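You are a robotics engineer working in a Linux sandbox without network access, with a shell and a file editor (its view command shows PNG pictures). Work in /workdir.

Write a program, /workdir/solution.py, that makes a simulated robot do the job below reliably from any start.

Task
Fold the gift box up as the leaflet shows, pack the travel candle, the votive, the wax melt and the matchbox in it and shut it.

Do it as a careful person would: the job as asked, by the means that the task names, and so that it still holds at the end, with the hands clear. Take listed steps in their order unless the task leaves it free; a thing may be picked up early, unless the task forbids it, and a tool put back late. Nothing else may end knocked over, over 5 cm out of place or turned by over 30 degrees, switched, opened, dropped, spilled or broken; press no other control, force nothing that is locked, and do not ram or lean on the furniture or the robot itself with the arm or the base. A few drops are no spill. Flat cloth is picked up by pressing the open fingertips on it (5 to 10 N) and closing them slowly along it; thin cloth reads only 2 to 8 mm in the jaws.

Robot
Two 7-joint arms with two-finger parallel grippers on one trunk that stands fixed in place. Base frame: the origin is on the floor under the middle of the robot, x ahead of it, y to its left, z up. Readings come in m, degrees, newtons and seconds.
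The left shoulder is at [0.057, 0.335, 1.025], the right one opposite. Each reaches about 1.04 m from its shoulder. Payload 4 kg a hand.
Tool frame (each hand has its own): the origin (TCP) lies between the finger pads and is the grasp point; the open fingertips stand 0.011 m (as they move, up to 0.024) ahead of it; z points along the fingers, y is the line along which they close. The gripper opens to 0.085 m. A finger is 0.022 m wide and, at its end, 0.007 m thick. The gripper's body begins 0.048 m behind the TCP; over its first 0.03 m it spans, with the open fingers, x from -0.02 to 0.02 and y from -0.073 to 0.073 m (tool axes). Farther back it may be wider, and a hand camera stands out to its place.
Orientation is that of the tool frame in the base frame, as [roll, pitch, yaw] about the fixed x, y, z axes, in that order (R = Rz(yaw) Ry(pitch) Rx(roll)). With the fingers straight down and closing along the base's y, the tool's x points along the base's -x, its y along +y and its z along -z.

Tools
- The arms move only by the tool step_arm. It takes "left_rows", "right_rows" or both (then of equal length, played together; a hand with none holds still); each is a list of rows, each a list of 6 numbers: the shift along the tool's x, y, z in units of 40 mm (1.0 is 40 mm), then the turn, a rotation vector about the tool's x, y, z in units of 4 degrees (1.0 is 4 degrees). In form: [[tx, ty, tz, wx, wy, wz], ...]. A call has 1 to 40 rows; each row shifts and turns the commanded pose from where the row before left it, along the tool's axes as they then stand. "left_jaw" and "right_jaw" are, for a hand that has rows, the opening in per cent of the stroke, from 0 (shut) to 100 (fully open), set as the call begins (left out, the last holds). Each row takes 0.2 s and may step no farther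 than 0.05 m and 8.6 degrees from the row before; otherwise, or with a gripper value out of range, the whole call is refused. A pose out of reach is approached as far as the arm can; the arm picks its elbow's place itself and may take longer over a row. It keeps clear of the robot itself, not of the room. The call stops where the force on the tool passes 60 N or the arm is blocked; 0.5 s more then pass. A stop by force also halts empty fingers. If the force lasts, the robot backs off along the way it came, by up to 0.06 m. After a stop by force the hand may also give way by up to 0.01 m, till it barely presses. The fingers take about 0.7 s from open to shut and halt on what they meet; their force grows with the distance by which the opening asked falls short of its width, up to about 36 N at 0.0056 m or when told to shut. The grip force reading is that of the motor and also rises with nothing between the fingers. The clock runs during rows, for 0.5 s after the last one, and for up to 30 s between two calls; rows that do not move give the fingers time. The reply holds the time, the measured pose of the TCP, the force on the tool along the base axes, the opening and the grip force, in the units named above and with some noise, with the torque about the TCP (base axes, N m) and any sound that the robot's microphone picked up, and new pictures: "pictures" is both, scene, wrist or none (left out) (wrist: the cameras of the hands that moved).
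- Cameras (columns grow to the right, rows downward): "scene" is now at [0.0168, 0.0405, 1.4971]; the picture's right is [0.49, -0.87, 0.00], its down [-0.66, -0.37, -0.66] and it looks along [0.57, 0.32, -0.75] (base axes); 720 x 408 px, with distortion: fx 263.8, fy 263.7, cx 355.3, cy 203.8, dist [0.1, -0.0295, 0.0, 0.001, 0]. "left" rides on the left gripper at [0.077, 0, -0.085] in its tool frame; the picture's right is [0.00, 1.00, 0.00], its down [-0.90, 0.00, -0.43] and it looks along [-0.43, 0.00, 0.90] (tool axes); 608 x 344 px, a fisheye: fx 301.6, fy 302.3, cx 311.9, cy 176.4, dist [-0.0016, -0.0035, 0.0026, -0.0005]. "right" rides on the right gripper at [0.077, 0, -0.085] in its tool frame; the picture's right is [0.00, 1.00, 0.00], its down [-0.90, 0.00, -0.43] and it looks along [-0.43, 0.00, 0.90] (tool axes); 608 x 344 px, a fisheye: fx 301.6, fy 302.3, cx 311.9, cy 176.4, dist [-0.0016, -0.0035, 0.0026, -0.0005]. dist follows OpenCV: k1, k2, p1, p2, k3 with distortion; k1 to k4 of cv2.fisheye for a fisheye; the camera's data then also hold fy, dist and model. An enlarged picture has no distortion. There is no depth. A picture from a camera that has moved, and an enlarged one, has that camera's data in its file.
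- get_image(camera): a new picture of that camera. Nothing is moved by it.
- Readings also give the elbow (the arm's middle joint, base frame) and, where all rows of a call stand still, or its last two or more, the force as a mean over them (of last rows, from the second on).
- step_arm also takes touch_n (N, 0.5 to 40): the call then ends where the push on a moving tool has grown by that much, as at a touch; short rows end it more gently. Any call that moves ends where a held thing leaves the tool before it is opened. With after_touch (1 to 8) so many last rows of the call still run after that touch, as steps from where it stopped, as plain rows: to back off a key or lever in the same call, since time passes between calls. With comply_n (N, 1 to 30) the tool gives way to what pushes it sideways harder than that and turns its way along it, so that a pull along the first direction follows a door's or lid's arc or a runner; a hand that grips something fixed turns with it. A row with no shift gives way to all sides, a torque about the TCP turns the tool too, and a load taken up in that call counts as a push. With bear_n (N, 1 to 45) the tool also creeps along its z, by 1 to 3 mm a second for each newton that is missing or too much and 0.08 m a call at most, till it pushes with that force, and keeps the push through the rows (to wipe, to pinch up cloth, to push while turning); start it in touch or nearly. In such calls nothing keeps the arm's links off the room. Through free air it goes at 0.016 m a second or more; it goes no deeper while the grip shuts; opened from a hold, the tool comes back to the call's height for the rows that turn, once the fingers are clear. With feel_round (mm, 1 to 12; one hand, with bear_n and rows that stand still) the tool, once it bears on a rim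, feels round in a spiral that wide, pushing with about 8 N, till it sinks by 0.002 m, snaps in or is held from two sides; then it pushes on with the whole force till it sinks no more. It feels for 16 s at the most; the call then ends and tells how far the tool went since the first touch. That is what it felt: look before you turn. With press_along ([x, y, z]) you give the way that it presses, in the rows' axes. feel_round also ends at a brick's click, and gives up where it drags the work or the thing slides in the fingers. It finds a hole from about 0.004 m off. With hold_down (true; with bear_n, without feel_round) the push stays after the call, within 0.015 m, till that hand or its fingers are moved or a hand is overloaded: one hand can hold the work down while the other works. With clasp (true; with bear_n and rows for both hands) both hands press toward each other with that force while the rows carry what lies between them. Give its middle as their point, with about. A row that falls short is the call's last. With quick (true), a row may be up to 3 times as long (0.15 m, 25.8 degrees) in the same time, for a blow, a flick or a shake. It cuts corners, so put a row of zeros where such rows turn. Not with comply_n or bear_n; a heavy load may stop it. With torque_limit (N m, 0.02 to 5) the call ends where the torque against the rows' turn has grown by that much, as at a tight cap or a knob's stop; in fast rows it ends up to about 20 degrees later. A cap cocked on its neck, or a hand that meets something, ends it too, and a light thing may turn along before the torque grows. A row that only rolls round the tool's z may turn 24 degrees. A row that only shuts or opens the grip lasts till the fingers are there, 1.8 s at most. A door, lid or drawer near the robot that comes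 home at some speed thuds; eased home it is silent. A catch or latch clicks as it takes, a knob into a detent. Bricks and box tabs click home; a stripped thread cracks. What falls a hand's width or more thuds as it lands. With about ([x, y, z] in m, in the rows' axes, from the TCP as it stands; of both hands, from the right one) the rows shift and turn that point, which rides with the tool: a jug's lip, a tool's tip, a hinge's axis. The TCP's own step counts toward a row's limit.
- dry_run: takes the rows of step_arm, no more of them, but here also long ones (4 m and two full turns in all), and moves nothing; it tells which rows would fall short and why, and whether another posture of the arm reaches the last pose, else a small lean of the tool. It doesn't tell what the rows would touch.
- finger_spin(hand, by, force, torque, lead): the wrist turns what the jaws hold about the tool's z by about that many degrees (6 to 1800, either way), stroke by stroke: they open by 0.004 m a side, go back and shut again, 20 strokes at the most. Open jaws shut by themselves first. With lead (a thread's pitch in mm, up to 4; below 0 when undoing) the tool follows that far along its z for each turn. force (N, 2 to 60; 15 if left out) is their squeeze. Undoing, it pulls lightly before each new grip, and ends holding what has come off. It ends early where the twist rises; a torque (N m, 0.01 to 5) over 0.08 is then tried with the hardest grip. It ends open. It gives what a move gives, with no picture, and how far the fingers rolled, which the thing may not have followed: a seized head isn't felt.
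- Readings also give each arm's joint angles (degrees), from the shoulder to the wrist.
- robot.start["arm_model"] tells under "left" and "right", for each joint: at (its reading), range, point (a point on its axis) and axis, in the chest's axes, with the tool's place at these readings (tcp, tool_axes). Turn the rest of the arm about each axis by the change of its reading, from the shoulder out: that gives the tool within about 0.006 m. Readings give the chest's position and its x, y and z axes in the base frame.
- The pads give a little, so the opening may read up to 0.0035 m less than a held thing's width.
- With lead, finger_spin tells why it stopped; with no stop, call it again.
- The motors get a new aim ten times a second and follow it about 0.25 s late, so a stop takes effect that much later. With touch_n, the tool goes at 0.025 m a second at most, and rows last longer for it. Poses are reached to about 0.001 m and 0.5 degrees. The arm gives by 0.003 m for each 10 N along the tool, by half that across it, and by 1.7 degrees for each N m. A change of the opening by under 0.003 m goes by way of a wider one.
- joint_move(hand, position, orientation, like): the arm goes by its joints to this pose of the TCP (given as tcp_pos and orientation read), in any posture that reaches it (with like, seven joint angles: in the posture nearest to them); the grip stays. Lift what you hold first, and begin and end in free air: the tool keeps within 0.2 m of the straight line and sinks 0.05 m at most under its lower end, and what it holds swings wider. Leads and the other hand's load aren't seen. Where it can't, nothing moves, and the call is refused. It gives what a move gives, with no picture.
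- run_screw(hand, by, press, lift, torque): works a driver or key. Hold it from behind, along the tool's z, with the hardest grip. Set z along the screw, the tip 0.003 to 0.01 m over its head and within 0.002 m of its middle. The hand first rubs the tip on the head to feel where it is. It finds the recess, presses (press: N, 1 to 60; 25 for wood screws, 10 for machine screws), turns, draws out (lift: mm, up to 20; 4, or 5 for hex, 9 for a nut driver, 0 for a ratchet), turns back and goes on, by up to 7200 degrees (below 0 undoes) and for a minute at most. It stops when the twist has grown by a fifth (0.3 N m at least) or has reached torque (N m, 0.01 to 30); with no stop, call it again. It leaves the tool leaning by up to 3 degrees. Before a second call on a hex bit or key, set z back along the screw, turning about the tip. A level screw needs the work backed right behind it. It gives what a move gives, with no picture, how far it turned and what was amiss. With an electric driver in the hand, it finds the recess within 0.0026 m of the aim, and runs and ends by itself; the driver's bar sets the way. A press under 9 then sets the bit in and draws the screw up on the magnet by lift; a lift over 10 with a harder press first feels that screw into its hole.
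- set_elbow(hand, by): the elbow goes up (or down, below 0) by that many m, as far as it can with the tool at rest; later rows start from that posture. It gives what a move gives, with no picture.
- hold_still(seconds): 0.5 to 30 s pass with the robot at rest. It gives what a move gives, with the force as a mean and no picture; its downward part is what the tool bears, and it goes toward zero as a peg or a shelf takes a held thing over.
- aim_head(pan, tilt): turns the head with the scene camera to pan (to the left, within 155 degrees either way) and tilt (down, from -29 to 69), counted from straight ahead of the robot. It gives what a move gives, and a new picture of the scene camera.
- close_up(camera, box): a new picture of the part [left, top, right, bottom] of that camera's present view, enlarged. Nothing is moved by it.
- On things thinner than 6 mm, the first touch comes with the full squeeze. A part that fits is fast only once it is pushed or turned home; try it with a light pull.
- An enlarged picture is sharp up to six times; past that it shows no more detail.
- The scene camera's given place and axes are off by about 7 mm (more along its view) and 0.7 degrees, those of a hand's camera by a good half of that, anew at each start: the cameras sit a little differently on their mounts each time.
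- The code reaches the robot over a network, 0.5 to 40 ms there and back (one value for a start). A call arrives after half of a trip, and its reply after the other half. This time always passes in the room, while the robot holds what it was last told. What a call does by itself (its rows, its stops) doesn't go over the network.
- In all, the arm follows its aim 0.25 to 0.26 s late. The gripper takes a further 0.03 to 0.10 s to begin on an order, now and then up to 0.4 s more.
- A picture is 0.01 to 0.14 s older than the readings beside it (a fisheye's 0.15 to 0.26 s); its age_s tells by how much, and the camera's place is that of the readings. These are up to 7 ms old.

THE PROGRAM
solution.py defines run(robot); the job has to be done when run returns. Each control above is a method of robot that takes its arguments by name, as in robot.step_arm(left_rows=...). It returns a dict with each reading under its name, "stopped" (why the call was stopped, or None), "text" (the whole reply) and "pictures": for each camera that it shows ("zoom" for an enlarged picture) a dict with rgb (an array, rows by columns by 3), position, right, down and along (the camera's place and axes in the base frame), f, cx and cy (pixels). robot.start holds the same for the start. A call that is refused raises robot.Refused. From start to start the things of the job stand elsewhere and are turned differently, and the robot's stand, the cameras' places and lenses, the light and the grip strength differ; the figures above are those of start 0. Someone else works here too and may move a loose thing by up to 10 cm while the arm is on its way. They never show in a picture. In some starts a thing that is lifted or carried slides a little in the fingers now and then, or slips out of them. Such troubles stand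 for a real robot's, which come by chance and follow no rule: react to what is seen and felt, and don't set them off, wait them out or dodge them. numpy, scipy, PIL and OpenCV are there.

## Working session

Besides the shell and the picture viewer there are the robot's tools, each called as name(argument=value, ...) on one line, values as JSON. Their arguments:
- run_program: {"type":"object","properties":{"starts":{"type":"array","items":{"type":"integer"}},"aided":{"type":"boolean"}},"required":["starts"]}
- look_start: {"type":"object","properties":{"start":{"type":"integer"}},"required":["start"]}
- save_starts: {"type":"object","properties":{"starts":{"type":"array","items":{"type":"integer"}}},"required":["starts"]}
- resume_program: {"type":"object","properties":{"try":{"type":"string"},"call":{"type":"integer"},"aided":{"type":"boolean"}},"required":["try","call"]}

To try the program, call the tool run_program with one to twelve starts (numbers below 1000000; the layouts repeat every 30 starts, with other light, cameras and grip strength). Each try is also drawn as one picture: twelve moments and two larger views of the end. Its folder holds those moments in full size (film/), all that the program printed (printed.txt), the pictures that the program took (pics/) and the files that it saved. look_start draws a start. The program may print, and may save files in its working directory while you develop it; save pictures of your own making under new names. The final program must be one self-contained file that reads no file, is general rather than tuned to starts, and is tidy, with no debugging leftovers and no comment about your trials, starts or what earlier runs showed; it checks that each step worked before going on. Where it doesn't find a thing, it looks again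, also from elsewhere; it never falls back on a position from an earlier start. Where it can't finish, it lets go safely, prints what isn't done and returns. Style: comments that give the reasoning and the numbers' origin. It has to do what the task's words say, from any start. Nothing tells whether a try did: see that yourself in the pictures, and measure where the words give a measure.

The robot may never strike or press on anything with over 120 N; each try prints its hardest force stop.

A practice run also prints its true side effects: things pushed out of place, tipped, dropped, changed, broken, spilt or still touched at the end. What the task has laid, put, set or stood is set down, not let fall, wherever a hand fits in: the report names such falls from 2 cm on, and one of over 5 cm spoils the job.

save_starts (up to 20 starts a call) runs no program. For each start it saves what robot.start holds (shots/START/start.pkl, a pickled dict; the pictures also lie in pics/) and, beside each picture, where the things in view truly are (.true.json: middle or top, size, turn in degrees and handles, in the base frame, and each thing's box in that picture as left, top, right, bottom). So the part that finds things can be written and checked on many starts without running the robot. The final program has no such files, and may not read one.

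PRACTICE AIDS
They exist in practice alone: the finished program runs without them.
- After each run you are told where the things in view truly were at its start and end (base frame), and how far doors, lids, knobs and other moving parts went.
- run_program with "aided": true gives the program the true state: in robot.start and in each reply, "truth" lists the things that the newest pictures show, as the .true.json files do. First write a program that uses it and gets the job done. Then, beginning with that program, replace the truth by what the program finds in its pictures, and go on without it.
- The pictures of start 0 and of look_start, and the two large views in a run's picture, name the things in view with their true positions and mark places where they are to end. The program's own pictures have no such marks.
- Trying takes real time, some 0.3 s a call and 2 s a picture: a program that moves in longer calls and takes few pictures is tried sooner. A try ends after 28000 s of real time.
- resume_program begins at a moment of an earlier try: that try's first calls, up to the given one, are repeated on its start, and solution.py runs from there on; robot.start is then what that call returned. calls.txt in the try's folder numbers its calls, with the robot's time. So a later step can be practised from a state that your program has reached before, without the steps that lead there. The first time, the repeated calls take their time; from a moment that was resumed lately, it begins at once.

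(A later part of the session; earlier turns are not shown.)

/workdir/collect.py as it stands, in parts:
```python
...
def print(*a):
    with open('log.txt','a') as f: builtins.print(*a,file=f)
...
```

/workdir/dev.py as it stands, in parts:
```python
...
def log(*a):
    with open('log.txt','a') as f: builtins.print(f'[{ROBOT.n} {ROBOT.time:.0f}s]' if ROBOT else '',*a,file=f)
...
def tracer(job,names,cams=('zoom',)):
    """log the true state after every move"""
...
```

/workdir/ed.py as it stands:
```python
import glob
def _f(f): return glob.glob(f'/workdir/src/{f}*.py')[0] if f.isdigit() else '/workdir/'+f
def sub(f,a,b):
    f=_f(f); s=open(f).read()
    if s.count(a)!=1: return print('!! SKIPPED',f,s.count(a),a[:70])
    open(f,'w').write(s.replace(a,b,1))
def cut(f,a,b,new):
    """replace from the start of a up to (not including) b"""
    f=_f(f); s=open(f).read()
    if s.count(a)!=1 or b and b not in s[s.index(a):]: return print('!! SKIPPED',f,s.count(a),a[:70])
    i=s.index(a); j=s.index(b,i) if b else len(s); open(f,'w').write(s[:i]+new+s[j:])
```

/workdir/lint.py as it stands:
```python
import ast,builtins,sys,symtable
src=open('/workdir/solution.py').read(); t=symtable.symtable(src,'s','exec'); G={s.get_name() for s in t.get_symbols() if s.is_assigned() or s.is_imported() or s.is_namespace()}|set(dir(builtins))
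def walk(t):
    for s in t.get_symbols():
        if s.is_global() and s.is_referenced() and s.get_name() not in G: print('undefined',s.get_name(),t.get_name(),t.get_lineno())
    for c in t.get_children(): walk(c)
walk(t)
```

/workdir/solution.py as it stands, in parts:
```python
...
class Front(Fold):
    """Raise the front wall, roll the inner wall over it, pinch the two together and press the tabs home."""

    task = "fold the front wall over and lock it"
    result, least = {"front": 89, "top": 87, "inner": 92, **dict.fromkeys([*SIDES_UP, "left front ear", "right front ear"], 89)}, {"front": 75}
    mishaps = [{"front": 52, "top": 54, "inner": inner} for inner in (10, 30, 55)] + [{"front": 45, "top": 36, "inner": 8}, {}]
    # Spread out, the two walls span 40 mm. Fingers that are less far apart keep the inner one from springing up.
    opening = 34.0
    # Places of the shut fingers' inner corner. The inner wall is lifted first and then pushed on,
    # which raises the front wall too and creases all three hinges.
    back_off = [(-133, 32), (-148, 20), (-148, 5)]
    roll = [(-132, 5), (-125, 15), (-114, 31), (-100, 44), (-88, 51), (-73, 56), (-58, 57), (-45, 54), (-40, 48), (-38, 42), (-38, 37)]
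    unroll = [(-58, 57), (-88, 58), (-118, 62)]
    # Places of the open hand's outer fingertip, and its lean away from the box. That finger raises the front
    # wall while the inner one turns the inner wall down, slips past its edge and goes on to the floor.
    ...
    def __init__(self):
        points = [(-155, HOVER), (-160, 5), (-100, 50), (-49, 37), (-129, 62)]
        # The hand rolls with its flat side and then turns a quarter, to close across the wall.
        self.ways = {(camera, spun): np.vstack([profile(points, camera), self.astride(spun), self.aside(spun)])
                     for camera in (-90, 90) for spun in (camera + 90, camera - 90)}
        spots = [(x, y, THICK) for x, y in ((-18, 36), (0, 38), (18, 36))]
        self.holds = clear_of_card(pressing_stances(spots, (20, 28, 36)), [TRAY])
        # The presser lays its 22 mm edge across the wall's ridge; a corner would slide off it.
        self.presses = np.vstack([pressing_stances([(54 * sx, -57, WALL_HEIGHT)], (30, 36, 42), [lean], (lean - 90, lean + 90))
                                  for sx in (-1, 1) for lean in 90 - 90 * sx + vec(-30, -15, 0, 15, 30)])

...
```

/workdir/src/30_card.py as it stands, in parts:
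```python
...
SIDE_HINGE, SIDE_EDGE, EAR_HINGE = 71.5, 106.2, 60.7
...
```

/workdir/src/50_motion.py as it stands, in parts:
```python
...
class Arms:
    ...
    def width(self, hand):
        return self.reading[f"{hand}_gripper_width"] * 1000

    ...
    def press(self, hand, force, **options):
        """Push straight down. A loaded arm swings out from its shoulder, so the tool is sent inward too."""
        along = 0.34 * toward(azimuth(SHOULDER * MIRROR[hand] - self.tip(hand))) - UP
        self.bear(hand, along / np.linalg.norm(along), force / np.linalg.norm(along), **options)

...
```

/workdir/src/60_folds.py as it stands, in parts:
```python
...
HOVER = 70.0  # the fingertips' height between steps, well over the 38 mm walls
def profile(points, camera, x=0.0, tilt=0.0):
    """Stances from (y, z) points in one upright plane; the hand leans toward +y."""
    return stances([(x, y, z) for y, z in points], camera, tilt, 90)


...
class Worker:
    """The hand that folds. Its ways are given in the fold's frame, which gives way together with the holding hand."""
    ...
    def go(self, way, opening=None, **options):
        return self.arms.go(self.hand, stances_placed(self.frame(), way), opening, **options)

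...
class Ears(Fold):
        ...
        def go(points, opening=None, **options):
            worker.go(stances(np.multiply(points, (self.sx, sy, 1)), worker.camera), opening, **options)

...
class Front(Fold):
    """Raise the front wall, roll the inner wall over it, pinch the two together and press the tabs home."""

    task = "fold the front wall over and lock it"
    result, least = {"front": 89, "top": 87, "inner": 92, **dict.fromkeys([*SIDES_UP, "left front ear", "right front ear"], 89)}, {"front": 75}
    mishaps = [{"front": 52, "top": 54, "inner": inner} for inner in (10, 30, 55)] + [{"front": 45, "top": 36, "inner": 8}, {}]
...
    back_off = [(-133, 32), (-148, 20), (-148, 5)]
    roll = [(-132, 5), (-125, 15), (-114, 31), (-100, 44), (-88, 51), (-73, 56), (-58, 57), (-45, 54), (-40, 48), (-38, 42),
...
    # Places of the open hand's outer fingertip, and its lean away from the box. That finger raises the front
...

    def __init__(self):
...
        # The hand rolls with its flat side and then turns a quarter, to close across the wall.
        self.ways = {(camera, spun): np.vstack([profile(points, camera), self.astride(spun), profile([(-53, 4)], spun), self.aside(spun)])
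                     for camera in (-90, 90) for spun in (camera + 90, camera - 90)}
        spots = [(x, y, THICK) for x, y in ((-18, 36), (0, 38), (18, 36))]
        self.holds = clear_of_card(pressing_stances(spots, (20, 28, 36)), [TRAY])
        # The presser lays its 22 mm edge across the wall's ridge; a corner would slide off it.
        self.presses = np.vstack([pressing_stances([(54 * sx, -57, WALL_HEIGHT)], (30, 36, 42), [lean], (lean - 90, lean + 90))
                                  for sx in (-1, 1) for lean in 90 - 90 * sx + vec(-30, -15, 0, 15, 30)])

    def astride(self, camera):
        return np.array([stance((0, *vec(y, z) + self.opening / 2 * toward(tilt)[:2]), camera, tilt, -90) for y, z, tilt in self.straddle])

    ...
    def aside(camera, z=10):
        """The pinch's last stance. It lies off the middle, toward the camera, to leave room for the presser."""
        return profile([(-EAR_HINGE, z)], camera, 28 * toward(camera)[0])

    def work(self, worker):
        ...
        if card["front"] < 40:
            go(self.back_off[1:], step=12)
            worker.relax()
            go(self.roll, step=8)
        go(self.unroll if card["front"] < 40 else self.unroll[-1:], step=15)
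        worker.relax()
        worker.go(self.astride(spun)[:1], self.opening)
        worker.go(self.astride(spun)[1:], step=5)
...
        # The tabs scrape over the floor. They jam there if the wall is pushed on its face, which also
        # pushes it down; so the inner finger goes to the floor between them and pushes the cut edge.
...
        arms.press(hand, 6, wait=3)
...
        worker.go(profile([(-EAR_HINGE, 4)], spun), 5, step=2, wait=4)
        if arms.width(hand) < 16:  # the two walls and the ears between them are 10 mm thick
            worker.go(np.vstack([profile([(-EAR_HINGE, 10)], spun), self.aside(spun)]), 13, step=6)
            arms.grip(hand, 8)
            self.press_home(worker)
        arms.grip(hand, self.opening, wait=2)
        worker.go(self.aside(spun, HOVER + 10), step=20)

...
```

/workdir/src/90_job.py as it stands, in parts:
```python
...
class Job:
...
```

```bash
cd /workdir && cat > e.py <<'E'
from ed import *
cut('60','    # Spread out, the two walls span 40 mm.','    def __init__(self):\n        points = [(-155','''    opening = 34.0  # spread out, the two walls span 40 mm; in less than that the inner one can't spring up
    # Places of the shut fingers' inner corner. The inner wall is lifted first and then pushed on, which
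    # raises the front wall too. Pushed down into the box, it gets a crease that an open finger can bend.
    back_off = [(-133, 32), (-148, 20), (-148, 5)]
    roll = [(-132, 5), (-125, 15), (-114, 31), (-100, 44), (-88, 51), (-73, 56), (-58, 57), (-45, 54), (-40, 48), (-38, 42),
            (-30, 38), (-18, 36), (-19, 20), (-22, 4)]
    unroll = [(-20, 35), (-30, 72), (-118, 72)]
    # Places of the open hand's outer fingertip, and its lean away from the box. That finger raises the front
    # wall while the inner one turns the inner wall down. An open finger curls up at a few newtons on
    # its back; leaning so, both are loaded on their pads.
    straddle = [(-150, 55, 35), (-108, 33, 35), (-88, 28, 35), (-74, 25, 35), (-66, 23, 35), (-66, 21, 20), (-66, 16, 6)]

''')
sub('60','points = [(-155, HOVER), (-160, 5), (-100, 50), (-49, 37), (-129, 62)]','points = [(-155, HOVER), (-160, 5), (-100, 50), (-30, 36), (-31, 10), (-129, HOVER)]')
sub('60','np.vstack([profile(points, camera), self.astride(spun), self.aside(spun)])','np.vstack([profile(points, camera), self.astride(spun), profile([(-53, 4)], spun), self.aside(spun)])')
cut('60','        # The tabs scrape over the floor.','        if arms.width(hand) < 16:','''        # The wall's edge sticks to the pad until it hangs 50 degrees down, so the fingers narrow before they sink.
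        # The tabs scrape over the floor. They jam there if the wall is pushed on its face, which also
        # pushes it down; so the inner finger goes to the floor between them and pushes the cut edge.
        worker.go(profile([(-53, 13), (-52.5, 3)], spun), 28, step=3)
        arms.press(hand, 6, wait=3)
        worker.go(profile([(-56, 3)], spun), 20, step=3, wait=1)
        worker.go(profile([(-EAR_HINGE, 4)], spun), 5, step=2, wait=4)
''')
E
python3 e.py; cat > x3.py <<'E'
_init=Job.__init__
def __init__(job,robot):
    _init(job,robot)
    trace=tracer(job,['front','top','inner'],('zoom',)); go=Worker.go; w=Front.work
    def split(self,way,opening=None,**o):
        r=go(self,way,opening,**o)
        if o.get('step') in (8,5,3,2): trace('T%d'%o['step'])
        return r
    def work(self,worker):
        Worker.go=split
        try: return w(self,worker)
        finally: Worker.go=go
    Front.work=work
Job.__init__=__init__
E
cat > F <<'E'
#!/bin/bash
for s in "$@"; do ./L $s 6 | sed '/STEP 7/,$d' | grep -a "runs/\|\] T[0-9]\|look3\|click" | sed 's/^\[[0-9]* [0-9]*s\] //;s/ [LR]\[[^]]*\]F\[[-0-9 ]* \(2[2-9]\|3[0-3]\)\]//;s/ L[SF].*//;s/ box .*//;s/front=/f/;s/top=/t/;s/inner=/i/;s/at \[.*err//;s/w0\.[0-9],/w/;s/,0\.[0-9] g/ g/'; done
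E
cat > O <<'E'
#!/bin/bash
# overview: seconds of robot time per step, * = repeated
for s in "$@"; do python3 - $s <<'P'
import sys,glob,re
d=sorted(glob.glob('/workdir/runs/*_start'+sys.argv[1]))[-1]; t=open(d+'/log.txt',errors='ignore').read()
out=[]; parts=re.split(r'(?=\[\d+ \d+s\] STEP )',t)
for p in parts:
    m=re.match(r'\[\d+ (\d+)s\] STEP (\d+)',p)
    if not m: continue
    last=re.findall(r'\[\d+ (\d+)s\]',p)[-1]; n=max(p.count('] '+'  hold '),p.count('  pick ') if 12<int(m[2])<17 else 0)
    out.append(f"{m[2]}:{int(last)-int(m[1])}"+'*'*max(n-1,0)+'s'*p.count('stageplan')+'!'*len([l for l in p.split('\n') if 'STOP' in l and 'held thing' not in l])+'F'*p.count('FLIP')+'?'*p.count('find_again'))
print(d[-12:].lstrip('/s'),' '.join(out),'DONE' if 'ALL DONE' in t else re.findall('FAILED.*',t)[:1])
P
done
E
chmod +x O F; ./O 63 66 67 75 79 82 84 85
```

```text
072_start63 0:51 1:26 2:35 3:45 4:38 5:63s 6:121* DONE
072_start66 0:40 1:49 2:34 3:42 4:66 5:54 6:198*s DONE
072_start67 0:45 1:26 2:35 3:59 4:131s 5:38 6:222***s ["FAILED Failed('the card did not stay folded') fold_next:2105 < attempt:2111 < run:2231"]
072_start75 0:48 1:43 2:37 3:59 4:131s 5:40 6:104* DONE
072_start79 0:53 1:25 2:35 3:32 4:39 5:124s 6:136* DONE
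072_start82 0:45 1:25 2:39 3:63 4:57 5:69 6:130s DONE
072_start84 0:45 1:26 2:44 3:43 4:39 5:118s 6:134* DONE
072_start85 0:51 1:25 2:33 3:74s 4:54 5:48 6:139* DONE
```

```bash
cd /workdir && ./B exp=x3.py; python3 lint.py
```

```text
(no output)
```

run_program(starts=[63,66,67,75,79,82,84,85], aided=true)

```text
start 63: the program ran to its end; ended at 782 s after 468 calls; force stops 0; side effects: none; picture: runs/073_start63/film.png
truly, at the start (base frame, m): gift box middle [0.428, -0.037, 0.741], turned -131.0 degrees; travel candle middle [0.375, 0.298, 0.753], turned 21.0 degrees; gift box inside top [0.429, -0.038, 0.743], turned -131.0 degrees; votive middle [0.46, -0.267, 0.754], turned -161.0 degrees; wax melt middle [0.649, 0.072, 0.749], turned 4.0 degrees; matchbox middle [0.614, -0.29, 0.748], turned -97.0 degrees; gift box left front ear middle [0.423, 0.084, 0.741], turned to 0.0 degrees (shut 90.0, open 0.0); gift box left side middle [0.486, 0.03, 0.741], turned to 0.0 degrees (shut 90.0, open 0.0); heart note shelf middle [0.528, -0.393, 0.748], turned 0.0 degrees; gift box right lid wing middle [0.498, -0.202, 0.741], turned to 0.0 degrees (shut 90.0, open 0.0); gift box right back ear middle [0.431, -0.157, 0.741], turned to 0.0 degrees (shut 90.0, open 0.0); gift box left back ear middle [0.547, -0.023, 0.741], turned to 0.0 degrees (shut 90.0, open 0.0); gift box front wall middle [0.365, 0.016, 0.741], turned to -0.0 degrees (shut 90.0, open 0.0); gift box wall top middle [0.35, 0.03, 0.741], turned to 0.0 degrees (shut 90.0, open 0.0); gift box inner wall middle [0.334, 0.043, 0.741], turned to 0.0 degrees (shut 90.0, open 0.0); base note shelf middle [0.528, -0.469, 0.748], turned 0.0 degrees
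truly, at the end (base frame, m): gift box middle [0.469, 0.055, 0.741], turned -164.0 degrees; gift box inside top [0.47, 0.053, 0.743], turned -164.0 degrees; gift box wall top middle [0.453, 0.114, 0.777], turned to 90.4 degrees (shut 90.0, open 0.0); gift box lid middle [0.471, 0.049, 0.776], turned to 93.1 degrees (shut 90.0, open 0.0); gift box lid flap middle [0.455, 0.106, 0.762], turned to 86.3 degrees (shut 90.0, open 0.0); gift box front wall middle [0.452, 0.117, 0.759], turned to 89.1 degrees (shut 90.0, open 0.0); gift box left front ear middle [0.501, 0.127, 0.759], turned to 89.4 degrees (shut 90.0, open 0.0); gift box inner wall middle [0.454, 0.11, 0.759], turned to 88.5 degrees (shut 90.0, open 0.0); gift box back wall middle [0.487, -0.007, 0.759], turned to 87.7 degrees (shut 90.0, open 0.0); gift box right lid wing middle [0.406, 0.033, 0.763], turned to 91.4 degrees (shut 90.0, open 0.0); gift box left lid wing middle [0.535, 0.069, 0.763], turned to 92.0 degrees (shut 90.0, open 0.0); gift box right side middle [0.4, 0.035, 0.759], turned to 88.9 degrees (shut 90.0, open 0.0); gift box left side middle [0.539, 0.075, 0.759], turned to 88.9 degrees (shut 90.0, open 0.0); leaflet middle [0.874, -0.095, 0.873], turned -92.0 degrees
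truly, parts that move: gift box left front ear turns from 90 (shut) to 0 (open) degrees: 0 at the start, -78.9 to 172 on the way, 89.4 at the end; gift box left side turns from 90 (shut) to 0 (open) degrees: 0 at the start, 0 to 161.4 on the way, 88.9 at the end; gift box right lid wing turns from 90 (shut) to 0 (open) degrees: 0 at the start, 0 to 172 on the way, 91.4 at the end; gift box right back ear turns from 90 (shut) to 0 (open) degrees: 0 at the start, -78.9 to 172 on the way, 91.7 at the end; gift box left back ear turns from 90 (shut) to 0 (open) degrees: 0 at the start, -78.9 to 172 on the way, 89.7 at the end; gift box front wall turns from 90 (shut) to 0 (open) degrees: -0 at the start, -0 to 90.2 on the way, 89.1 at the end; gift box wall top turns from 90 (shut) to 0 (open) degrees: 0 at the start, 0 to 97.7 on the way, 90.4 at the end; gift box inner wall turns from 90 (shut) to 0 (open) degrees: 0 at the start, 0 to 109.1 on the way, 88.5 at the end

start 66: the program ran to its end; ended at 945 s after 558 calls; force stops 0; side effects: none; picture: runs/073_start66/film.png
truly, at the start (base frame, m): gift box middle [0.545, 0.231, 0.741], turned 154.0 degrees; travel candle middle [0.359, 0.25, 0.753], turned 127.0 degrees; gift box inside top [0.544, 0.229, 0.743], turned 154.0 degrees; votive middle [0.624, -0.061, 0.754], turned -67.0 degrees; wax melt middle [0.39, 0.173, 0.749], turned 44.0 degrees; matchbox middle [0.815, -0.077, 0.748], turned -156.0 degrees; gift box right front ear middle [0.502, 0.343, 0.741], turned to 0.0 degrees (shut 90.0, open 0.0); gift box wall top middle [0.591, 0.323, 0.741], turned to 0.0 degrees (shut 90.0, open 0.0); gift box inner wall middle [0.6, 0.341, 0.741], turned to 0.0 degrees (shut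 90.0, open 0.0); gift box front wall middle [0.581, 0.304, 0.741], turned to -0.0 degrees (shut 90.0, open 0.0); gift box right side middle [0.465, 0.27, 0.741], turned to 0.0 degrees (shut 90.0, open 0.0); gift box right back ear middle [0.43, 0.197, 0.741], turned to 0.0 degrees (shut 90.0, open 0.0); gift box left front ear middle [0.661, 0.265, 0.741], turned to 0.0 degrees (shut 90.0, open 0.0); gift box back wall middle [0.509, 0.157, 0.741], turned to -0.0 degrees (shut 90.0, open 0.0); gift box left side middle [0.625, 0.191, 0.741], turned to 0.0 degrees (shut 90.0, open 0.0); leaflet middle [0.816, 0.386, 0.873], turned -50.0 degrees
truly, at the end (base frame, m): gift box middle [0.548, 0.15, 0.741], turned -163.0 degrees; travel candle middle [0.585, 0.136, 0.756], turned -109.0 degrees; gift box inside top [0.548, 0.149, 0.743], turned -163.0 degrees; votive middle [0.529, 0.109, 0.757], turned 27.0 degrees; wax melt middle [0.567, 0.183, 0.752], turned -103.0 degrees; matchbox middle [0.511, 0.162, 0.751], turned -73.0 degrees; gift box wall top middle [0.53, 0.209, 0.776], turned to 91.6 degrees (shut 90.0, open 0.0); gift box front wall middle [0.529, 0.212, 0.759], turned to 89.1 degrees (shut 90.0, open 0.0); gift box inner wall middle [0.531, 0.205, 0.759], turned to 87.2 degrees (shut 90.0, open 0.0); gift box left front ear middle [0.578, 0.223, 0.759], turned to 89.4 degrees (shut 90.0, open 0.0); gift box lid middle [0.571, 0.074, 0.827], turned to 46.0 degrees (shut 90.0, open 0.0); gift box lid flap middle [0.566, 0.091, 0.891], turned to 58.1 degrees (shut 90.0, open 0.0); gift box left side middle [0.617, 0.171, 0.759], turned to 89.2 degrees (shut 90.0, open 0.0); gift box left lid wing middle [0.631, 0.105, 0.828], turned to 91.8 degrees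 (shut 90.0, open 0.0); gift box right lid wing middle [0.504, 0.067, 0.828], turned to 92.9 degrees (shut 90.0, open 0.0); gift box right side middle [0.479, 0.129, 0.759], turned to 89.2 degrees (shut 90.0, open 0.0)
truly, parts that move: gift box right front ear turns from 90 (shut) to 0 (open) degrees: 0 at the start, -78.9 to 172 on the way, 89.4 at the end; gift box wall top turns from 90 (shut) to 0 (open) degrees: 0 at the start, 0 to 98.1 on the way, 91.6 at the end; gift box inner wall turns from 90 (shut) to 0 (open) degrees: 0 at the start, 0 to 108.4 on the way, 87.2 at the end; gift box front wall turns from 90 (shut) to 0 (open) degrees: -0 at the start, -0 to 90.8 on the way, 89.1 at the end; gift box right side turns from 90 (shut) to 0 (open) degrees: 0 at the start, 0 to 161.8 on the way, 89.2 at the end; gift box right back ear turns from 90 (shut) to 0 (open) degrees: 0 at the start, -78.9 to 172 on the way, 91.5 at the end; gift box left front ear turns from 90 (shut) to 0 (open) degrees: 0 at the start, -78.9 to 172 on the way, 89.4 at the end; gift box back wall turns from 90 (shut) to 0 (open) degrees: -0 at the start, -0.3 to 91.4 on the way, 50.1 at the end

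start 67: the program ran to its end; ended at 793 s after 468 calls; force stops 0; side effects: none; picture: runs/073_start67/film.png
truly, at the start (base frame, m): gift box middle [0.468, -0.328, 0.741], turned -123.0 degrees; travel candle middle [0.459, -0.05, 0.753], turned 59.0 degrees; gift box inside top [0.469, -0.329, 0.743], turned -123.0 degrees; votive middle [0.45, -0.491, 0.754], turned 63.0 degrees; wax melt middle [0.524, -0.175, 0.749], turned 116.0 degrees; matchbox middle [0.505, -0.639, 0.748], turned -107.0 degrees; gift box right side middle [0.419, -0.403, 0.741], turned to 0.0 degrees (shut 90.0, open 0.0); gift box right back ear middle [0.487, -0.447, 0.741], turned to 0.0 degrees (shut 90.0, open 0.0); gift box right front ear middle [0.351, -0.358, 0.741], turned to 0.0 degrees (shut 90.0, open 0.0); gift box right lid wing middle [0.558, -0.483, 0.741], turned to 0.0 degrees (shut 90.0, open 0.0); gift box back wall middle [0.536, -0.373, 0.741], turned to -0.0 degrees (shut 90.0, open 0.0); gift box left front ear middle [0.448, -0.209, 0.741], turned to 0.0 degrees (shut 90.0, open 0.0); gift box front wall middle [0.399, -0.284, 0.741], turned to -0.0 degrees (shut 90.0, open 0.0); gift box wall top middle [0.382, -0.272, 0.741], turned to 0.0 degrees (shut 90.0, open 0.0); gift box inner wall middle [0.365, -0.261, 0.741], turned to 0.0 degrees (shut 90.0, open 0.0); gift box lid middle [0.6, -0.415, 0.741], turned to -0.0 degrees (shut 90.0, open 0.0)
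truly, at the end (base frame, m): gift box middle [0.392, -0.116, 0.741], turned -178.0 degrees; gift box inside top [0.392, -0.118, 0.743], turned -178.0 degrees; gift box lid middle [0.392, -0.121, 0.775], turned to 91.7 degrees (shut 90.0, open 0.0); gift box wall top middle [0.39, -0.055, 0.777], turned to 89.4 degrees (shut 90.0, open 0.0); gift box lid flap middle [0.39, -0.062, 0.761], turned to 88.2 degrees (shut 90.0, open 0.0); gift box front wall middle [0.39, -0.052, 0.759], turned to 89.1 degrees (shut 90.0, open 0.0); gift box inner wall middle [0.39, -0.059, 0.759], turned to 89.4 degrees (shut 90.0, open 0.0); gift box back wall middle [0.394, -0.18, 0.759], turned to 89.4 degrees (shut 90.0, open 0.0); gift box left lid wing middle [0.458, -0.117, 0.763], turned to 92.1 degrees (shut 90.0, open 0.0); gift box right lid wing middle [0.325, -0.121, 0.763], turned to 91.4 degrees (shut 90.0, open 0.0); gift box left side middle [0.464, -0.114, 0.759], turned to 88.9 degrees (shut 90.0, open 0.0); gift box left front ear middle [0.44, -0.053, 0.759], turned to 89.4 degrees (shut 90.0, open 0.0); gift box right side middle [0.32, -0.118, 0.759], turned to 88.8 degrees (shut 90.0, open 0.0)
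truly, parts that move: gift box right side turns from 90 (shut) to 0 (open) degrees: 0 at the start, 0 to 161.8 on the way, 88.8 at the end; gift box right back ear turns from 90 (shut) to 0 (open) degrees: 0 at the start, -78.8 to 172 on the way, 89.4 at the end; gift box right front ear turns from 90 (shut) to 0 (open) degrees: 0 at the start, -78.8 to 172 on the way, 89.4 at the end; gift box right lid wing turns from 90 (shut) to 0 (open) degrees: 0 at the start, 0 to 172 on the way, 91.4 at the end; gift box back wall turns from 90 (shut) to 0 (open) degrees: -0 at the start, -0.3 to 91.2 on the way, 89.4 at the end; gift box left front ear turns from 90 (shut) to 0 (open) degrees: 0 at the start, -78.9 to 172 on the way, 89.4 at the end; gift box front wall turns from 90 (shut) to 0 (open) degrees: -0 at the start, -0.3 to 90.7 on the way, 89.1 at the end; gift box wall top turns from 90 (shut) to 0 (open) degrees: 0 at the start, 0 to 92.1 on the way, 89.4 at the end

start 75: the program ran to its end; ended at 728 s after 435 calls; force stops 0; side effects: none; picture: runs/073_start75/film.png
truly, at the start (base frame, m): gift box middle [0.452, -0.317, 0.741], turned 89.0 degrees; travel candle middle [0.42, -0.503, 0.753], turned 100.0 degrees; gift box inside top [0.45, -0.317, 0.743], turned 89.0 degrees; votive middle [0.583, -0.587, 0.754], turned -131.0 degrees; wax melt middle [0.412, -0.145, 0.749], turned -58.0 degrees; matchbox middle [0.339, -0.566, 0.748], turned 13.0 degrees; gift box left front ear middle [0.532, -0.408, 0.741], turned to 0.0 degrees (shut 90.0, open 0.0); gift box left side middle [0.45, -0.407, 0.741], turned to 0.0 degrees (shut 90.0, open 0.0); gift box left back ear middle [0.369, -0.404, 0.741], turned to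 0.0 degrees (shut 90.0, open 0.0); gift box front wall middle [0.534, -0.319, 0.741], turned to -0.0 degrees (shut 90.0, open 0.0); gift box wall top middle [0.555, -0.32, 0.741], turned to -0.0 degrees (shut 90.0, open 0.0); gift box inner wall middle [0.575, -0.32, 0.741], turned to -0.0 degrees (shut 90.0, open 0.0); heart note shelf middle [0.478, -0.793, 0.748], turned 0.0 degrees; gift box right back ear middle [0.373, -0.227, 0.741], turned to 0.0 degrees (shut 90.0, open 0.0); leaflet middle [0.829, -0.444, 0.873], turned -90.0 degrees; gift box right side middle [0.454, -0.228, 0.741], turned to 0.0 degrees (shut 90.0, open 0.0)
truly, at the end (base frame, m): gift box middle [0.402, -0.074, 0.741], turned -165.0 degrees; travel candle middle [0.424, -0.52, 0.753], turned 101.0 degrees; gift box inside top [0.403, -0.076, 0.743], turned -165.0 degrees; votive middle [0.583, -0.587, 0.754], turned -131.0 degrees; wax melt middle [0.401, -0.429, 0.749], turned -59.0 degrees; matchbox middle [0.339, -0.566, 0.748], turned 13.0 degrees; gift box lid flap middle [0.457, -0.275, 0.809], turned to 58.9 degrees (shut 90.0, open 0.0); gift box right lid wing middle [0.378, -0.236, 0.785], turned to 91.6 degrees (shut 90.0, open 0.0); gift box left lid wing middle [0.504, -0.201, 0.784], turned to 101.4 degrees (shut 90.0, open 0.0); gift box lid middle [0.443, -0.221, 0.772], turned to 12.4 degrees (shut 90.0, open 0.0); gift box right back ear middle [0.368, -0.146, 0.759], turned to 91.0 degrees (shut 90.0, open 0.0); gift box back wall middle [0.424, -0.153, 0.745], turned to 11.3 degrees (shut 90.0, open 0.0); gift box left back ear middle [0.468, -0.119, 0.759], turned to 90.5 degrees (shut 90.0, open 0.0); gift box left side middle [0.471, -0.055, 0.759], turned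 to 89.1 degrees (shut 90.0, open 0.0); gift box right side middle [0.333, -0.093, 0.759], turned to 88.5 degrees (shut 90.0, open 0.0); gift box wall top middle [0.386, -0.015, 0.777], turned to 88.2 degrees (shut 90.0, open 0.0)
truly, parts that move: gift box left front ear turns from 90 (shut) to 0 (open) degrees: 0 at the start, -78.9 to 172 on the way, 89.4 at the end; gift box left side turns from 90 (shut) to 0 (open) degrees: 0 at the start, 0 to 161.8 on the way, 89.1 at the end; gift box left back ear turns from 90 (shut) to 0 (open) degrees: 0 at the start, -78.9 to 172.1 on the way, 90.5 at the end; gift box front wall turns from 90 (shut) to 0 (open) degrees: -0 at the start, -0.2 to 90.2 on the way, 89.1 at the end; gift box wall top turns from 90 (shut) to 0 (open) degrees: -0 at the start, -0 to 93.9 on the way, 88.2 at the end; gift box inner wall turns from 90 (shut) to 0 (open) degrees: -0 at the start, -0 to 108.8 on the way, 90.6 at the end; gift box right back ear turns from 90 (shut) to 0 (open) degrees: 0 at the start, -78.9 to 172 on the way, 91 at the end; gift box right side turns from 90 (shut) to 0 (open) degrees: 0 at the start, 0 to 161.5 on the way, 88.5 at the end

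start 79: the program ran to its end; ended at 765 s after 450 calls; force stops 0; side effects: none; picture: runs/073_start79/film.png
truly, at the start (base frame, m): gift box middle [0.644, 0.057, 0.741], turned 103.0 degrees; travel candle middle [0.395, 0.19, 0.753], turned 98.0 degrees; gift box inside top [0.642, 0.057, 0.743], turned 103.0 degrees; votive middle [0.765, -0.173, 0.754], turned -68.0 degrees; wax melt middle [0.499, 0.295, 0.749], turned -175.0 degrees; matchbox middle [0.935, 0.068, 0.748], turned 96.0 degrees; gift box left lid wing middle [0.505, -0.057, 0.741], turned to 0.0 degrees (shut 90.0, open 0.0); gift box left back ear middle [0.585, -0.048, 0.741], turned to 0.0 degrees (shut 90.0, open 0.0); gift box lid middle [0.49, 0.022, 0.741], turned to -0.0 degrees (shut 90.0, open 0.0); gift box left side middle [0.664, -0.03, 0.741], turned to 0.0 degrees (shut 90.0, open 0.0); gift box lid flap middle [0.42, 0.005, 0.741], turned to 0.0 degrees (shut 90.0, open 0.0); gift box back wall middle [0.564, 0.039, 0.741], turned to -0.0 degrees (shut 90.0, open 0.0); gift box right lid wing middle [0.47, 0.099, 0.741], turned to 0.0 degrees (shut 90.0, open 0.0); gift box right back ear middle [0.545, 0.125, 0.741], turned to 0.0 degrees (shut 90.0, open 0.0); gift box left front ear middle [0.744, -0.011, 0.741], turned to 0.0 degrees (shut 90.0, open 0.0); gift box right side middle [0.624, 0.144, 0.741], turned to 0.0 degrees (shut 90.0, open 0.0)
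truly, at the end (base frame, m): gift box middle [0.522, 0.176, 0.741], turned -166.0 degrees; travel candle middle [0.556, 0.157, 0.756], turned -174.0 degrees; gift box inside top [0.523, 0.174, 0.743], turned -166.0 degrees; votive middle [0.498, 0.138, 0.757], turned -69.0 degrees; wax melt middle [0.544, 0.207, 0.752], turned 49.0 degrees; matchbox middle [0.935, 0.068, 0.748], turned 96.0 degrees; gift box wall top middle [0.507, 0.235, 0.777], turned to 87.2 degrees (shut 90.0, open 0.0); gift box left side middle [0.592, 0.194, 0.759], turned to 88.5 degrees (shut 90.0, open 0.0); gift box inner wall middle [0.508, 0.231, 0.76], turned to 91.6 degrees (shut 90.0, open 0.0); gift box front wall middle [0.506, 0.238, 0.759], turned to 89.1 degrees (shut 90.0, open 0.0); gift box left lid wing middle [0.613, 0.091, 0.826], turned to 92.5 degrees (shut 90.0, open 0.0); gift box left back ear middle [0.588, 0.13, 0.759], turned to 90.9 degrees (shut 90.0, open 0.0); gift box lid middle [0.551, 0.064, 0.818], turned to 23.5 degrees (shut 90.0, open 0.0); gift box lid flap middle [0.556, 0.047, 0.882], turned to 59.8 degrees (shut 90.0, open 0.0); gift box right side middle [0.453, 0.158, 0.759], turned to 88.5 degrees (shut 90.0, open 0.0); gift box back wall middle [0.542, 0.101, 0.753], turned to 41.4 degrees (shut 90.0, open 0.0)
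truly, parts that move: gift box left lid wing turns from 90 (shut) to 0 (open) degrees: 0 at the start, 0 to 172 on the way, 92.5 at the end; gift box left back ear turns from 90 (shut) to 0 (open) degrees: 0 at the start, -78.9 to 172 on the way, 90.9 at the end; gift box lid turns from 90 (shut) to 0 (open) degrees: -0 at the start, -0.3 to 79.2 on the way, 23.5 at the end; gift box left side turns from 90 (shut) to 0 (open) degrees: 0 at the start, 0 to 161.2 on the way, 88.5 at the end; gift box lid flap turns from 90 (shut) to 0 (open) degrees: 0 at the start, 0 to 121 on the way, 59.8 at the end; gift box back wall turns from 90 (shut) to 0 (open) degrees: -0 at the start, -0.1 to 91 on the way, 41.4 at the end; gift box right lid wing turns from 90 (shut) to 0 (open) degrees: 0 at the start, 0 to 172 on the way, 91.3 at the end; gift box right back ear turns from 90 (shut) to 0 (open) degrees: 0 at the start, -78.9 to 172 on the way, 91 at the end

start 82: the program ran to its end; ended at 753 s after 424 calls; force stops 0; side effects: none; picture: runs/073_start82/film.png
truly, at the start (base frame, m): gift box middle [0.616, -0.135, 0.741], turned -19.0 degrees; travel candle middle [0.455, -0.039, 0.753], turned 155.0 degrees; gift box inside top [0.617, -0.134, 0.743], turned -19.0 degrees; votive middle [0.879, -0.185, 0.754], turned 146.0 degrees; wax melt middle [0.516, 0.137, 0.749], turned -83.0 degrees; matchbox middle [0.872, -0.321, 0.748], turned 5.0 degrees; gift box left lid wing middle [0.592, 0.043, 0.741], turned to 0.0 degrees (shut 90.0, open 0.0); gift box inner wall middle [0.577, -0.252, 0.741], turned to 0.0 degrees (shut 90.0, open 0.0); gift box left back ear middle [0.558, -0.03, 0.741], turned to 0.0 degrees (shut 90.0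, open 0.0); gift box wall top middle [0.583, -0.232, 0.741], turned to 0.0 degrees (shut 90.0, open 0.0); gift box front wall middle [0.59, -0.213, 0.741], turned to -0.0 degrees (shut 90.0, open 0.0); gift box lid middle [0.667, 0.015, 0.741], turned to -0.0 degrees (shut 90.0, open 0.0); gift box lid flap middle [0.69, 0.083, 0.741], turned to 0.0 degrees (shut 90.0, open 0.0); gift box left front ear middle [0.506, -0.184, 0.741], turned to 0.0 degrees (shut 90.0, open 0.0); gift box right front ear middle [0.674, -0.241, 0.741], turned to 0.0 degrees (shut 90.0, open 0.0); gift box back wall middle [0.642, -0.058, 0.741], turned to -0.0 degrees (shut 90.0, open 0.0)
truly, at the end (base frame, m): gift box middle [0.789, 0.017, 0.741], turned 179.0 degrees; travel candle middle [0.685, 0.054, 0.753], turned 80.0 degrees; gift box inside top [0.789, 0.015, 0.743], turned 179.0 degrees; votive middle [0.879, -0.185, 0.754], turned 146.0 degrees; wax melt middle [0.514, 0.257, 0.749], turned -84.0 degrees; gift box right side middle [0.717, 0.018, 0.759], turned to 88.7 degrees (shut 90.0, open 0.0); gift box wall top middle [0.79, 0.078, 0.777], turned to 88.8 degrees (shut 90.0, open 0.0); gift box right lid wing middle [0.72, -0.092, 0.823], turned to 91.6 degrees (shut 90.0, open 0.0); gift box inner wall middle [0.79, 0.074, 0.759], turned to 90.0 degrees (shut 90.0, open 0.0); gift box right back ear middle [0.736, -0.043, 0.759], turned to 90.8 degrees (shut 90.0, open 0.0); gift box front wall middle [0.79, 0.081, 0.759], turned to 89.1 degrees (shut 90.0, open 0.0); gift box lid middle [0.787, -0.104, 0.815], turned to 22.1 degrees (shut 90.0, open 0.0); gift box back wall middle [0.788, -0.061, 0.753], turned to 38.8 degrees (shut 90.0, open 0.0); gift box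 lid flap middle [0.786, -0.126, 0.878], turned to 58.4 degrees (shut 90.0, open 0.0); gift box left side middle [0.861, 0.015, 0.759], turned to 88.7 degrees (shut 90.0, open 0.0); gift box left back ear middle [0.84, -0.045, 0.759], turned to 90.7 degrees (shut 90.0, open 0.0)
truly, parts that move: gift box left lid wing turns from 90 (shut) to 0 (open) degrees: 0 at the start, 0 to 172 on the way, 91.9 at the end; gift box inner wall turns from 90 (shut) to 0 (open) degrees: 0 at the start, 0 to 108.8 on the way, 90 at the end; gift box left back ear turns from 90 (shut) to 0 (open) degrees: 0 at the start, -78.8 to 172 on the way, 90.7 at the end; gift box wall top turns from 90 (shut) to 0 (open) degrees: 0 at the start, 0 to 98.1 on the way, 88.8 at the end; gift box front wall turns from 90 (shut) to 0 (open) degrees: -0 at the start, -0 to 90.7 on the way, 89.1 at the end; gift box lid turns from 90 (shut) to 0 (open) degrees: -0 at the start, -0 to 82.9 on the way, 22.1 at the end; gift box lid flap turns from 90 (shut) to 0 (open) degrees: 0 at the start, 0 to 118.8 on the way, 58.4 at the end; gift box left front ear turns from 90 (shut) to 0 (open) degrees: 0 at the start, -78.9 to 172 on the way, 89.4 at the end

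start 84: the program ran to its end; ended at 866 s after 488 calls; force stops 0; side effects: none; picture: runs/073_start84/film.png
truly, at the start (base frame, m): gift box middle [0.493, -0.399, 0.741], turned 70.0 degrees; travel candle middle [0.451, -0.096, 0.753], turned 66.0 degrees; gift box inside top [0.491, -0.399, 0.743], turned 70.0 degrees; votive middle [0.377, -0.608, 0.754], turned 61.0 degrees; wax melt middle [0.63, -0.21, 0.749], turned 70.0 degrees; matchbox middle [0.577, -0.592, 0.748], turned -73.0 degrees; gift box left front ear middle [0.539, -0.511, 0.741], turned to 0.0 degrees (shut 90.0, open 0.0); gift box left side middle [0.462, -0.483, 0.741], turned to 0.0 degrees (shut 90.0, open 0.0); heart note shelf middle [0.528, -0.743, 0.748], turned 0.0 degrees; gift box front wall middle [0.57, -0.428, 0.741], turned to -0.0 degrees (shut 90.0, open 0.0); gift box wall top middle [0.589, -0.435, 0.741], turned to -0.0 degrees (shut 90.0, open 0.0); gift box inner wall middle [0.608, -0.443, 0.741], turned to 0.0 degrees (shut 90.0, open 0.0); gift box left back ear middle [0.386, -0.454, 0.741], turned to 0.0 degrees (shut 90.0, open 0.0); gift box back wall middle [0.416, -0.371, 0.741], turned to -0.0 degrees (shut 90.0, open 0.0); base note shelf middle [0.528, -0.819, 0.748], turned 0.0 degrees; gift box right front ear middle [0.601, -0.345, 0.741], turned to -0.0 degrees (shut 90.0, open 0.0)
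truly, at the end (base frame, m): gift box middle [0.384, -0.057, 0.741], turned -163.0 degrees; gift box inside top [0.384, -0.058, 0.743], turned -163.0 degrees; gift box lid middle [0.386, -0.064, 0.775], turned to 95.0 degrees (shut 90.0, open 0.0); gift box wall top middle [0.365, 0.002, 0.776], turned to 92.3 degrees (shut 90.0, open 0.0); gift box left front ear middle [0.414, 0.017, 0.759], turned to 89.4 degrees (shut 90.0, open 0.0); gift box lid flap middle [0.368, -0.006, 0.761], turned to 83.8 degrees (shut 90.0, open 0.0); gift box front wall middle [0.364, 0.005, 0.759], turned to 89.1 degrees (shut 90.0, open 0.0); gift box inner wall middle [0.367, -0.002, 0.759], turned to 86.5 degrees (shut 90.0, open 0.0); gift box back wall middle [0.403, -0.119, 0.759], turned to 86.0 degrees (shut 90.0, open 0.0); gift box left lid wing middle [0.449, -0.042, 0.763], turned to 91.6 degrees (shut 90.0, open 0.0); gift box right lid wing middle [0.322, -0.082, 0.763], turned to 91.5 degrees (shut 90.0, open 0.0); gift box left side middle [0.452, -0.035, 0.759], turned to 89.3 degrees (shut 90.0, open 0.0); gift box right side middle [0.315, -0.078, 0.759], turned to 89.3 degrees (shut 90.0, open 0.0)
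truly, parts that move: gift box left front ear turns from 90 (shut) to 0 (open) degrees: 0 at the start, -78.9 to 172 on the way, 89.4 at the end; gift box left side turns from 90 (shut) to 0 (open) degrees: 0 at the start, 0 to 161.8 on the way, 89.3 at the end; gift box front wall turns from 90 (shut) to 0 (open) degrees: -0 at the start, -0.2 to 90.7 on the way, 89.1 at the end; gift box wall top turns from 90 (shut) to 0 (open) degrees: -0 at the start, -0 to 97.6 on the way, 92.3 at the end; gift box inner wall turns from 90 (shut) to 0 (open) degrees: 0 at the start, 0 to 108.5 on the way, 86.5 at the end; gift box left back ear turns from 90 (shut) to 0 (open) degrees: 0 at the start, -78.8 to 172 on the way, 90.3 at the end; gift box back wall turns from 90 (shut) to 0 (open) degrees: -0 at the start, -0.2 to 90.9 on the way, 86 at the end; gift box right front ear turns from 90 (shut) to 0 (open) degrees: -0 at the start, -78.9 to 172 on the way, 89.4 at the end

start 85: the program ran to its end; ended at 808 s after 481 calls; force stops 0; side effects: none; picture: runs/073_start85/film.png
truly, at the start (base frame, m): gift box middle [0.524, 0.028, 0.741], turned -124.0 degrees; travel candle middle [0.581, 0.212, 0.753], turned -178.0 degrees; gift box inside top [0.525, 0.027, 0.743], turned -124.0 degrees; votive middle [0.835, -0.075, 0.754], turned -161.0 degrees; wax melt middle [0.625, 0.303, 0.749], turned 128.0 degrees; matchbox middle [0.76, 0.126, 0.748], turned -130.0 degrees; gift box right back ear middle [0.541, -0.091, 0.741], turned to 0.0 degrees (shut 90.0, open 0.0); gift box right lid wing middle [0.612, -0.129, 0.741], turned to 0.0 degrees (shut 90.0, open 0.0); gift box right side middle [0.474, -0.046, 0.741], turned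 to 0.0 degrees (shut 90.0, open 0.0); gift box back wall middle [0.591, -0.019, 0.741], turned to -0.0 degrees (shut 90.0, open 0.0); gift box lid middle [0.655, -0.062, 0.741], turned to -0.0 degrees (shut 90.0, open 0.0); gift box left front ear middle [0.506, 0.147, 0.741], turned to 0.0 degrees (shut 90.0, open 0.0); gift box right front ear middle [0.406, 0.0, 0.741], turned to 0.0 degrees (shut 90.0, open 0.0); gift box lid flap middle [0.714, -0.102, 0.741], turned to 0.0 degrees (shut 90.0, open 0.0); gift box inner wall middle [0.422, 0.097, 0.741], turned to 0.0 degrees (shut 90.0, open 0.0); gift box wall top middle [0.439, 0.085, 0.741], turned to 0.0 degrees (shut 90.0, open 0.0)
truly, at the end (base frame, m): gift box middle [0.527, 0.102, 0.741], turned -166.0 degrees; gift box inside top [0.527, 0.101, 0.743], turned -166.0 degrees; gift box wall top middle [0.511, 0.162, 0.777], turned to 87.4 degrees (shut 90.0, open 0.0); gift box lid middle [0.528, 0.097, 0.776], turned to 92.0 degrees (shut 90.0, open 0.0); gift box lid flap middle [0.513, 0.154, 0.762], turned to 87.7 degrees (shut 90.0, open 0.0); gift box left front ear middle [0.56, 0.174, 0.759], turned to 89.4 degrees (shut 90.0, open 0.0); gift box front wall middle [0.511, 0.165, 0.759], turned to 89.1 degrees (shut 90.0, open 0.0); gift box inner wall middle [0.512, 0.158, 0.76], turned to 91.5 degrees (shut 90.0, open 0.0); gift box back wall middle [0.543, 0.04, 0.759], turned to 88.5 degrees (shut 90.0, open 0.0); gift box left lid wing middle [0.592, 0.116, 0.763], turned to 92.0 degrees (shut 90.0, open 0.0); gift box right lid wing middle [0.463, 0.083, 0.763], turned to 92.7 degrees (shut 90.0, open 0.0); gift box left side middle [0.596, 0.12, 0.759], turned to 88.7 degrees (shut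 90.0, open 0.0); gift box right side middle [0.457, 0.085, 0.759], turned to 88.7 degrees (shut 90.0, open 0.0); leaflet middle [0.947, 0.198, 0.873], turned -42.0 degrees
truly, parts that move: gift box right back ear turns from 90 (shut) to 0 (open) degrees: 0 at the start, -78.9 to 172 on the way, 89.4 at the end; gift box right lid wing turns from 90 (shut) to 0 (open) degrees: 0 at the start, 0 to 172 on the way, 92.7 at the end; gift box right side turns from 90 (shut) to 0 (open) degrees: 0 at the start, 0 to 161.7 on the way, 88.7 at the end; gift box back wall turns from 90 (shut) to 0 (open) degrees: -0 at the start, -0.3 to 91.1 on the way, 88.5 at the end; gift box lid turns from 90 (shut) to 0 (open) degrees: -0 at the start, -0 to 92 on the way, 92 at the end; gift box left front ear turns from 90 (shut) to 0 (open) degrees: 0 at the start, -78.9 to 172 on the way, 89.4 at the end; gift box right front ear turns from 90 (shut) to 0 (open) degrees: 0 at the start, -78.9 to 172 on the way, 89.4 at the end; gift box lid flap turns from 90 (shut) to 0 (open) degrees: 0 at the start, 0 to 120.2 on the way, 87.7 at the end
```

```bash
cd /workdir; ./O 63 66 67 75 79 82 84 85; ./F 63 66 67 75 79 82 84 85 | cut -c1-100 | head -90
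```

```text
073_start63 0:53 1:27 2:38 3:45 4:39 5:68s 6:81 7:71 8:31 9:36 10:41 11:35 12:67 13:32 14:22 15:27 16:31 17:35 DONE
073_start66 0:40 1:48 2:34 3:42 4:66 5:54 6:129s 7:84 8:28 9:34 10:38 11:35 12:42 13:26 14:25 15:29 16:43* 17:144*** ["FAILED Failed('the card did not stay folded') fold_next:2107 < attempt:2113 < run:2233"]
073_start67 0:47 1:27 2:37 3:60 4:134s 5:39 6:90 7:55 8:25 9:35 10:33 11:31 12:49 13:26 14:23 15:19 16:23 17:37 DONE
073_start75 0:48 1:43 2:36 3:61 4:112s 5:40 6:87 7:98s 8:35 9:38 10:33 11:93*** ["FAILED Failed('the card did not stay folded') fold_next:2107 < attempt:2113 < run:2233"]
073_start79 0:52 1:26 2:34 3:33 4:40 5:109s 6:110 7:55 8:27 9:36 10:32 11:73s 12:51 13:30 14:25 15:30 16:0*** ["FAILED Failed('could not move the matchbox aside') set_aside:1763 < pack:1813 < pack_next:2056 < attempt:2113 < run:2233"]
073_start82 0:45 1:26 2:38 3:64 4:58 5:68 6:160s 7:53 8:32 9:36 10:36 11:34 12:52 13:37 ["FAILED Failed('found no free way for the arms') travel:949 < carry:1725 < put_in:1789 < pack:1818 < pack_next:2056 < attempt:2113 < run:2233"]
073_start84 0:45 1:26 2:47 3:43 4:40 5:116s 6:88 7:60 8:29 9:33 10:61 11:97s? 12:42 13:26 14:25 15:22 16:25 17:37 DONE
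073_start85 0:48 1:27 2:35 3:74s 4:54 5:44 6:96 7:55 8:27 9:35 10:31 11:52s 12:52 13:21 14:45* 15:27 16:47* 17:35 DONE
/workdir/runs/073_start63
T8 L[1.9 -29.9 7.5]F[0 3 4] w0.0 g18 f90 t98 i55
T5 L[1.5 -47.8 19.6]F[-2 -3 4] w34.6 g1 f90 t80 i43
T3 L[0.9 -51.4 6.4]F[-1 0 1] w29.4 g2 f88 t96 i48
T3 L[2.3 -54.4 2.5]F[1 2 4] w22.9 g8 f88 t95 i62
T2 L[2.3 -61.4 2.9]F[1 1 3] w9.3 g17 f90 t71 i109
heard: click, click
look3 0.85  [-3.1 -0.6] -0.4 f87/89 t87/90 i92/88
/workdir/runs/073_start66
T8 L[0.6 -29.6 7.5]F[-0 3 5] w0.0 g18 f91 t98 i53
T5 L[0.1 -49.8 17.2]F[1 1 2] w34.5 g0 f86 t86 i43
T3 L[-1.4 -52.7 3]F[-1 2 1] w29.2 g2 f87 t90 i57
T3 L[-1.4 -55 2.6]F[-1 3 7] w23.0 g6 f88 t92 i66
T2 L[-1.4 -61.1 2.8]F[-2 2 3] w9.4 g12 f90 t72 i108
heard: click, click
look3 0.89  [-2.6 0.8] -0.6 f89 t87/91 i92/88
/workdir/runs/073_start67
T8 L[0.6 -30.1 4]F[-0 2 0] w0.2 g11 f87 t59 i91
T5 L[-0.3 -48.5 19.9]F[1 -1 2] w34.3 g1 f89 t54 i71
T3 L[-1 -51.4 6.7]F[-0 -1 4] w29.4 g3 f89 t58 i83
T3 L[-0.8 -54.7 2.4]F[-1 3 1] w23.3 g6 f88 t44 i108
T2 L[-0.7 -60.4 2.4]F[-2 4 0] w11.1 g11 f91 t54 i121
heard: click, click
look3 0.91  [-0.1 2.2] -0.3 f89 t87/90 i92/89
/workdir/runs/073_start75
T8 R[-0.2 -29.2 5.1]F[-0 3 1] w0.1 g30 f88 t94 i57
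T5 R[0.4 -49.4 18.4]F[1 -1 2] w34.5 g1 f87 t82 i44
T3 R[1.1 -52.6 4.3]F[0 2 2] w28.8 g2 f87 t94 i52
T3 R[0.7 -55.1 2.8]F[-0 4 6] w22.5 g8 f88 t92 i65
T2 R[0.5 -60.6 2.7]F[1 2 4] w9.1 g29 f90 t71 i109
heard: click, click
look3 0.93  [2.5 0.8] 0.7 f87 t87 i92
/workdir/runs/073_start79
T8 L[0.4 -27.3 4.6]F[-0 4 2] w0.0 g17 f86 t69 i74
T5 L[-0.2 -48.5 17.5]F[-0 -1 2] w34.7 g1 f88 t65 i62
T3 L[0.5 -52.9 2.8]F[-1 3 3] w28.8 g2 f86 t70 i76
T3 L[0.3 -55.5 2.4]F[0 3 5] w22.1 g4 f88 t65 i93
T2 L[0.4 -61 2.6]F[-1 3 5] w9.5 g12 f90 t66 i113
heard: click, click
look3 0.98  [-0.2 1.3] -0.2 f93/89 t87 i92
/workdir/runs/073_start82
T8 L[-0.2 -29.2 7.1]F[-1 3 4] w0.1 g24 f91 t98 i53
T5 L[-1.1 -48.8 19.5]F[1 -1 4] w34.4 g1 f88 t82 i42
T3 L[-0.6 -51.8 3.5]F[0 1 -0] w29.4 g7 f88 t95 i51
T3 L[-0.7 -54.9 2.9]F[-1 2 2] w22.4 g9 f88 t91 i67
T2 L[-0.9 -61.2 2.7]F[-3 1 1] w9.3 g24 f90 t71 i109
heard: click, click
look3 0.96  [0.1 0.6] -0.7 f92/89 t87 i92
/workdir/runs/073_start84
T8 R[-0.1 -29.1 5.1]F[1 3 1] w0.0 g12 f89 t98 i54
T5 R[-1.6 -49.2 18.1]F[-2 -2 1] w34.5 g2 f87 t84 i42
T3 R[-0.1 -52 3.7]F[0 -1 2] w28.7 g2 f88 t97 i48
T3 R[-0.4 -54.5 2.4]F[2 3 2] w23.5 g6 f88 t97 i58
T2 R[-0.4 -61.2 2.6]F[1 1 5] w9.5 g9 f90 t72 i108
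heard: click, click
look3 0.98  [-0.1 3.5] 0.0 f96/89 t87/92 i92/86
/workdir/runs/073_start85
T8 L[0.3 -27.7 5.8]F[-1 4 2] w0.1 g20 f86 t70 i74
T5 L[0.8 -49.1 18.6]F[0 -0 3] w34.1 g0 f90 t65 i61
T3 L[0 -52.8 3]F[0 -1 1] w30.4 g5 f86 t54 i86
T3 L[0.2 -53.5 2.6]F[0 2 6] w23.6 g10 f88 t36 i113
T2 L[0.3 -60.2 2.5]F[-1 1 4] w10.1 g14 f91 t57 i121
heard: click, click
look3 0.91  [-2.7 1.3] -0.2 f89 t87 i92
```

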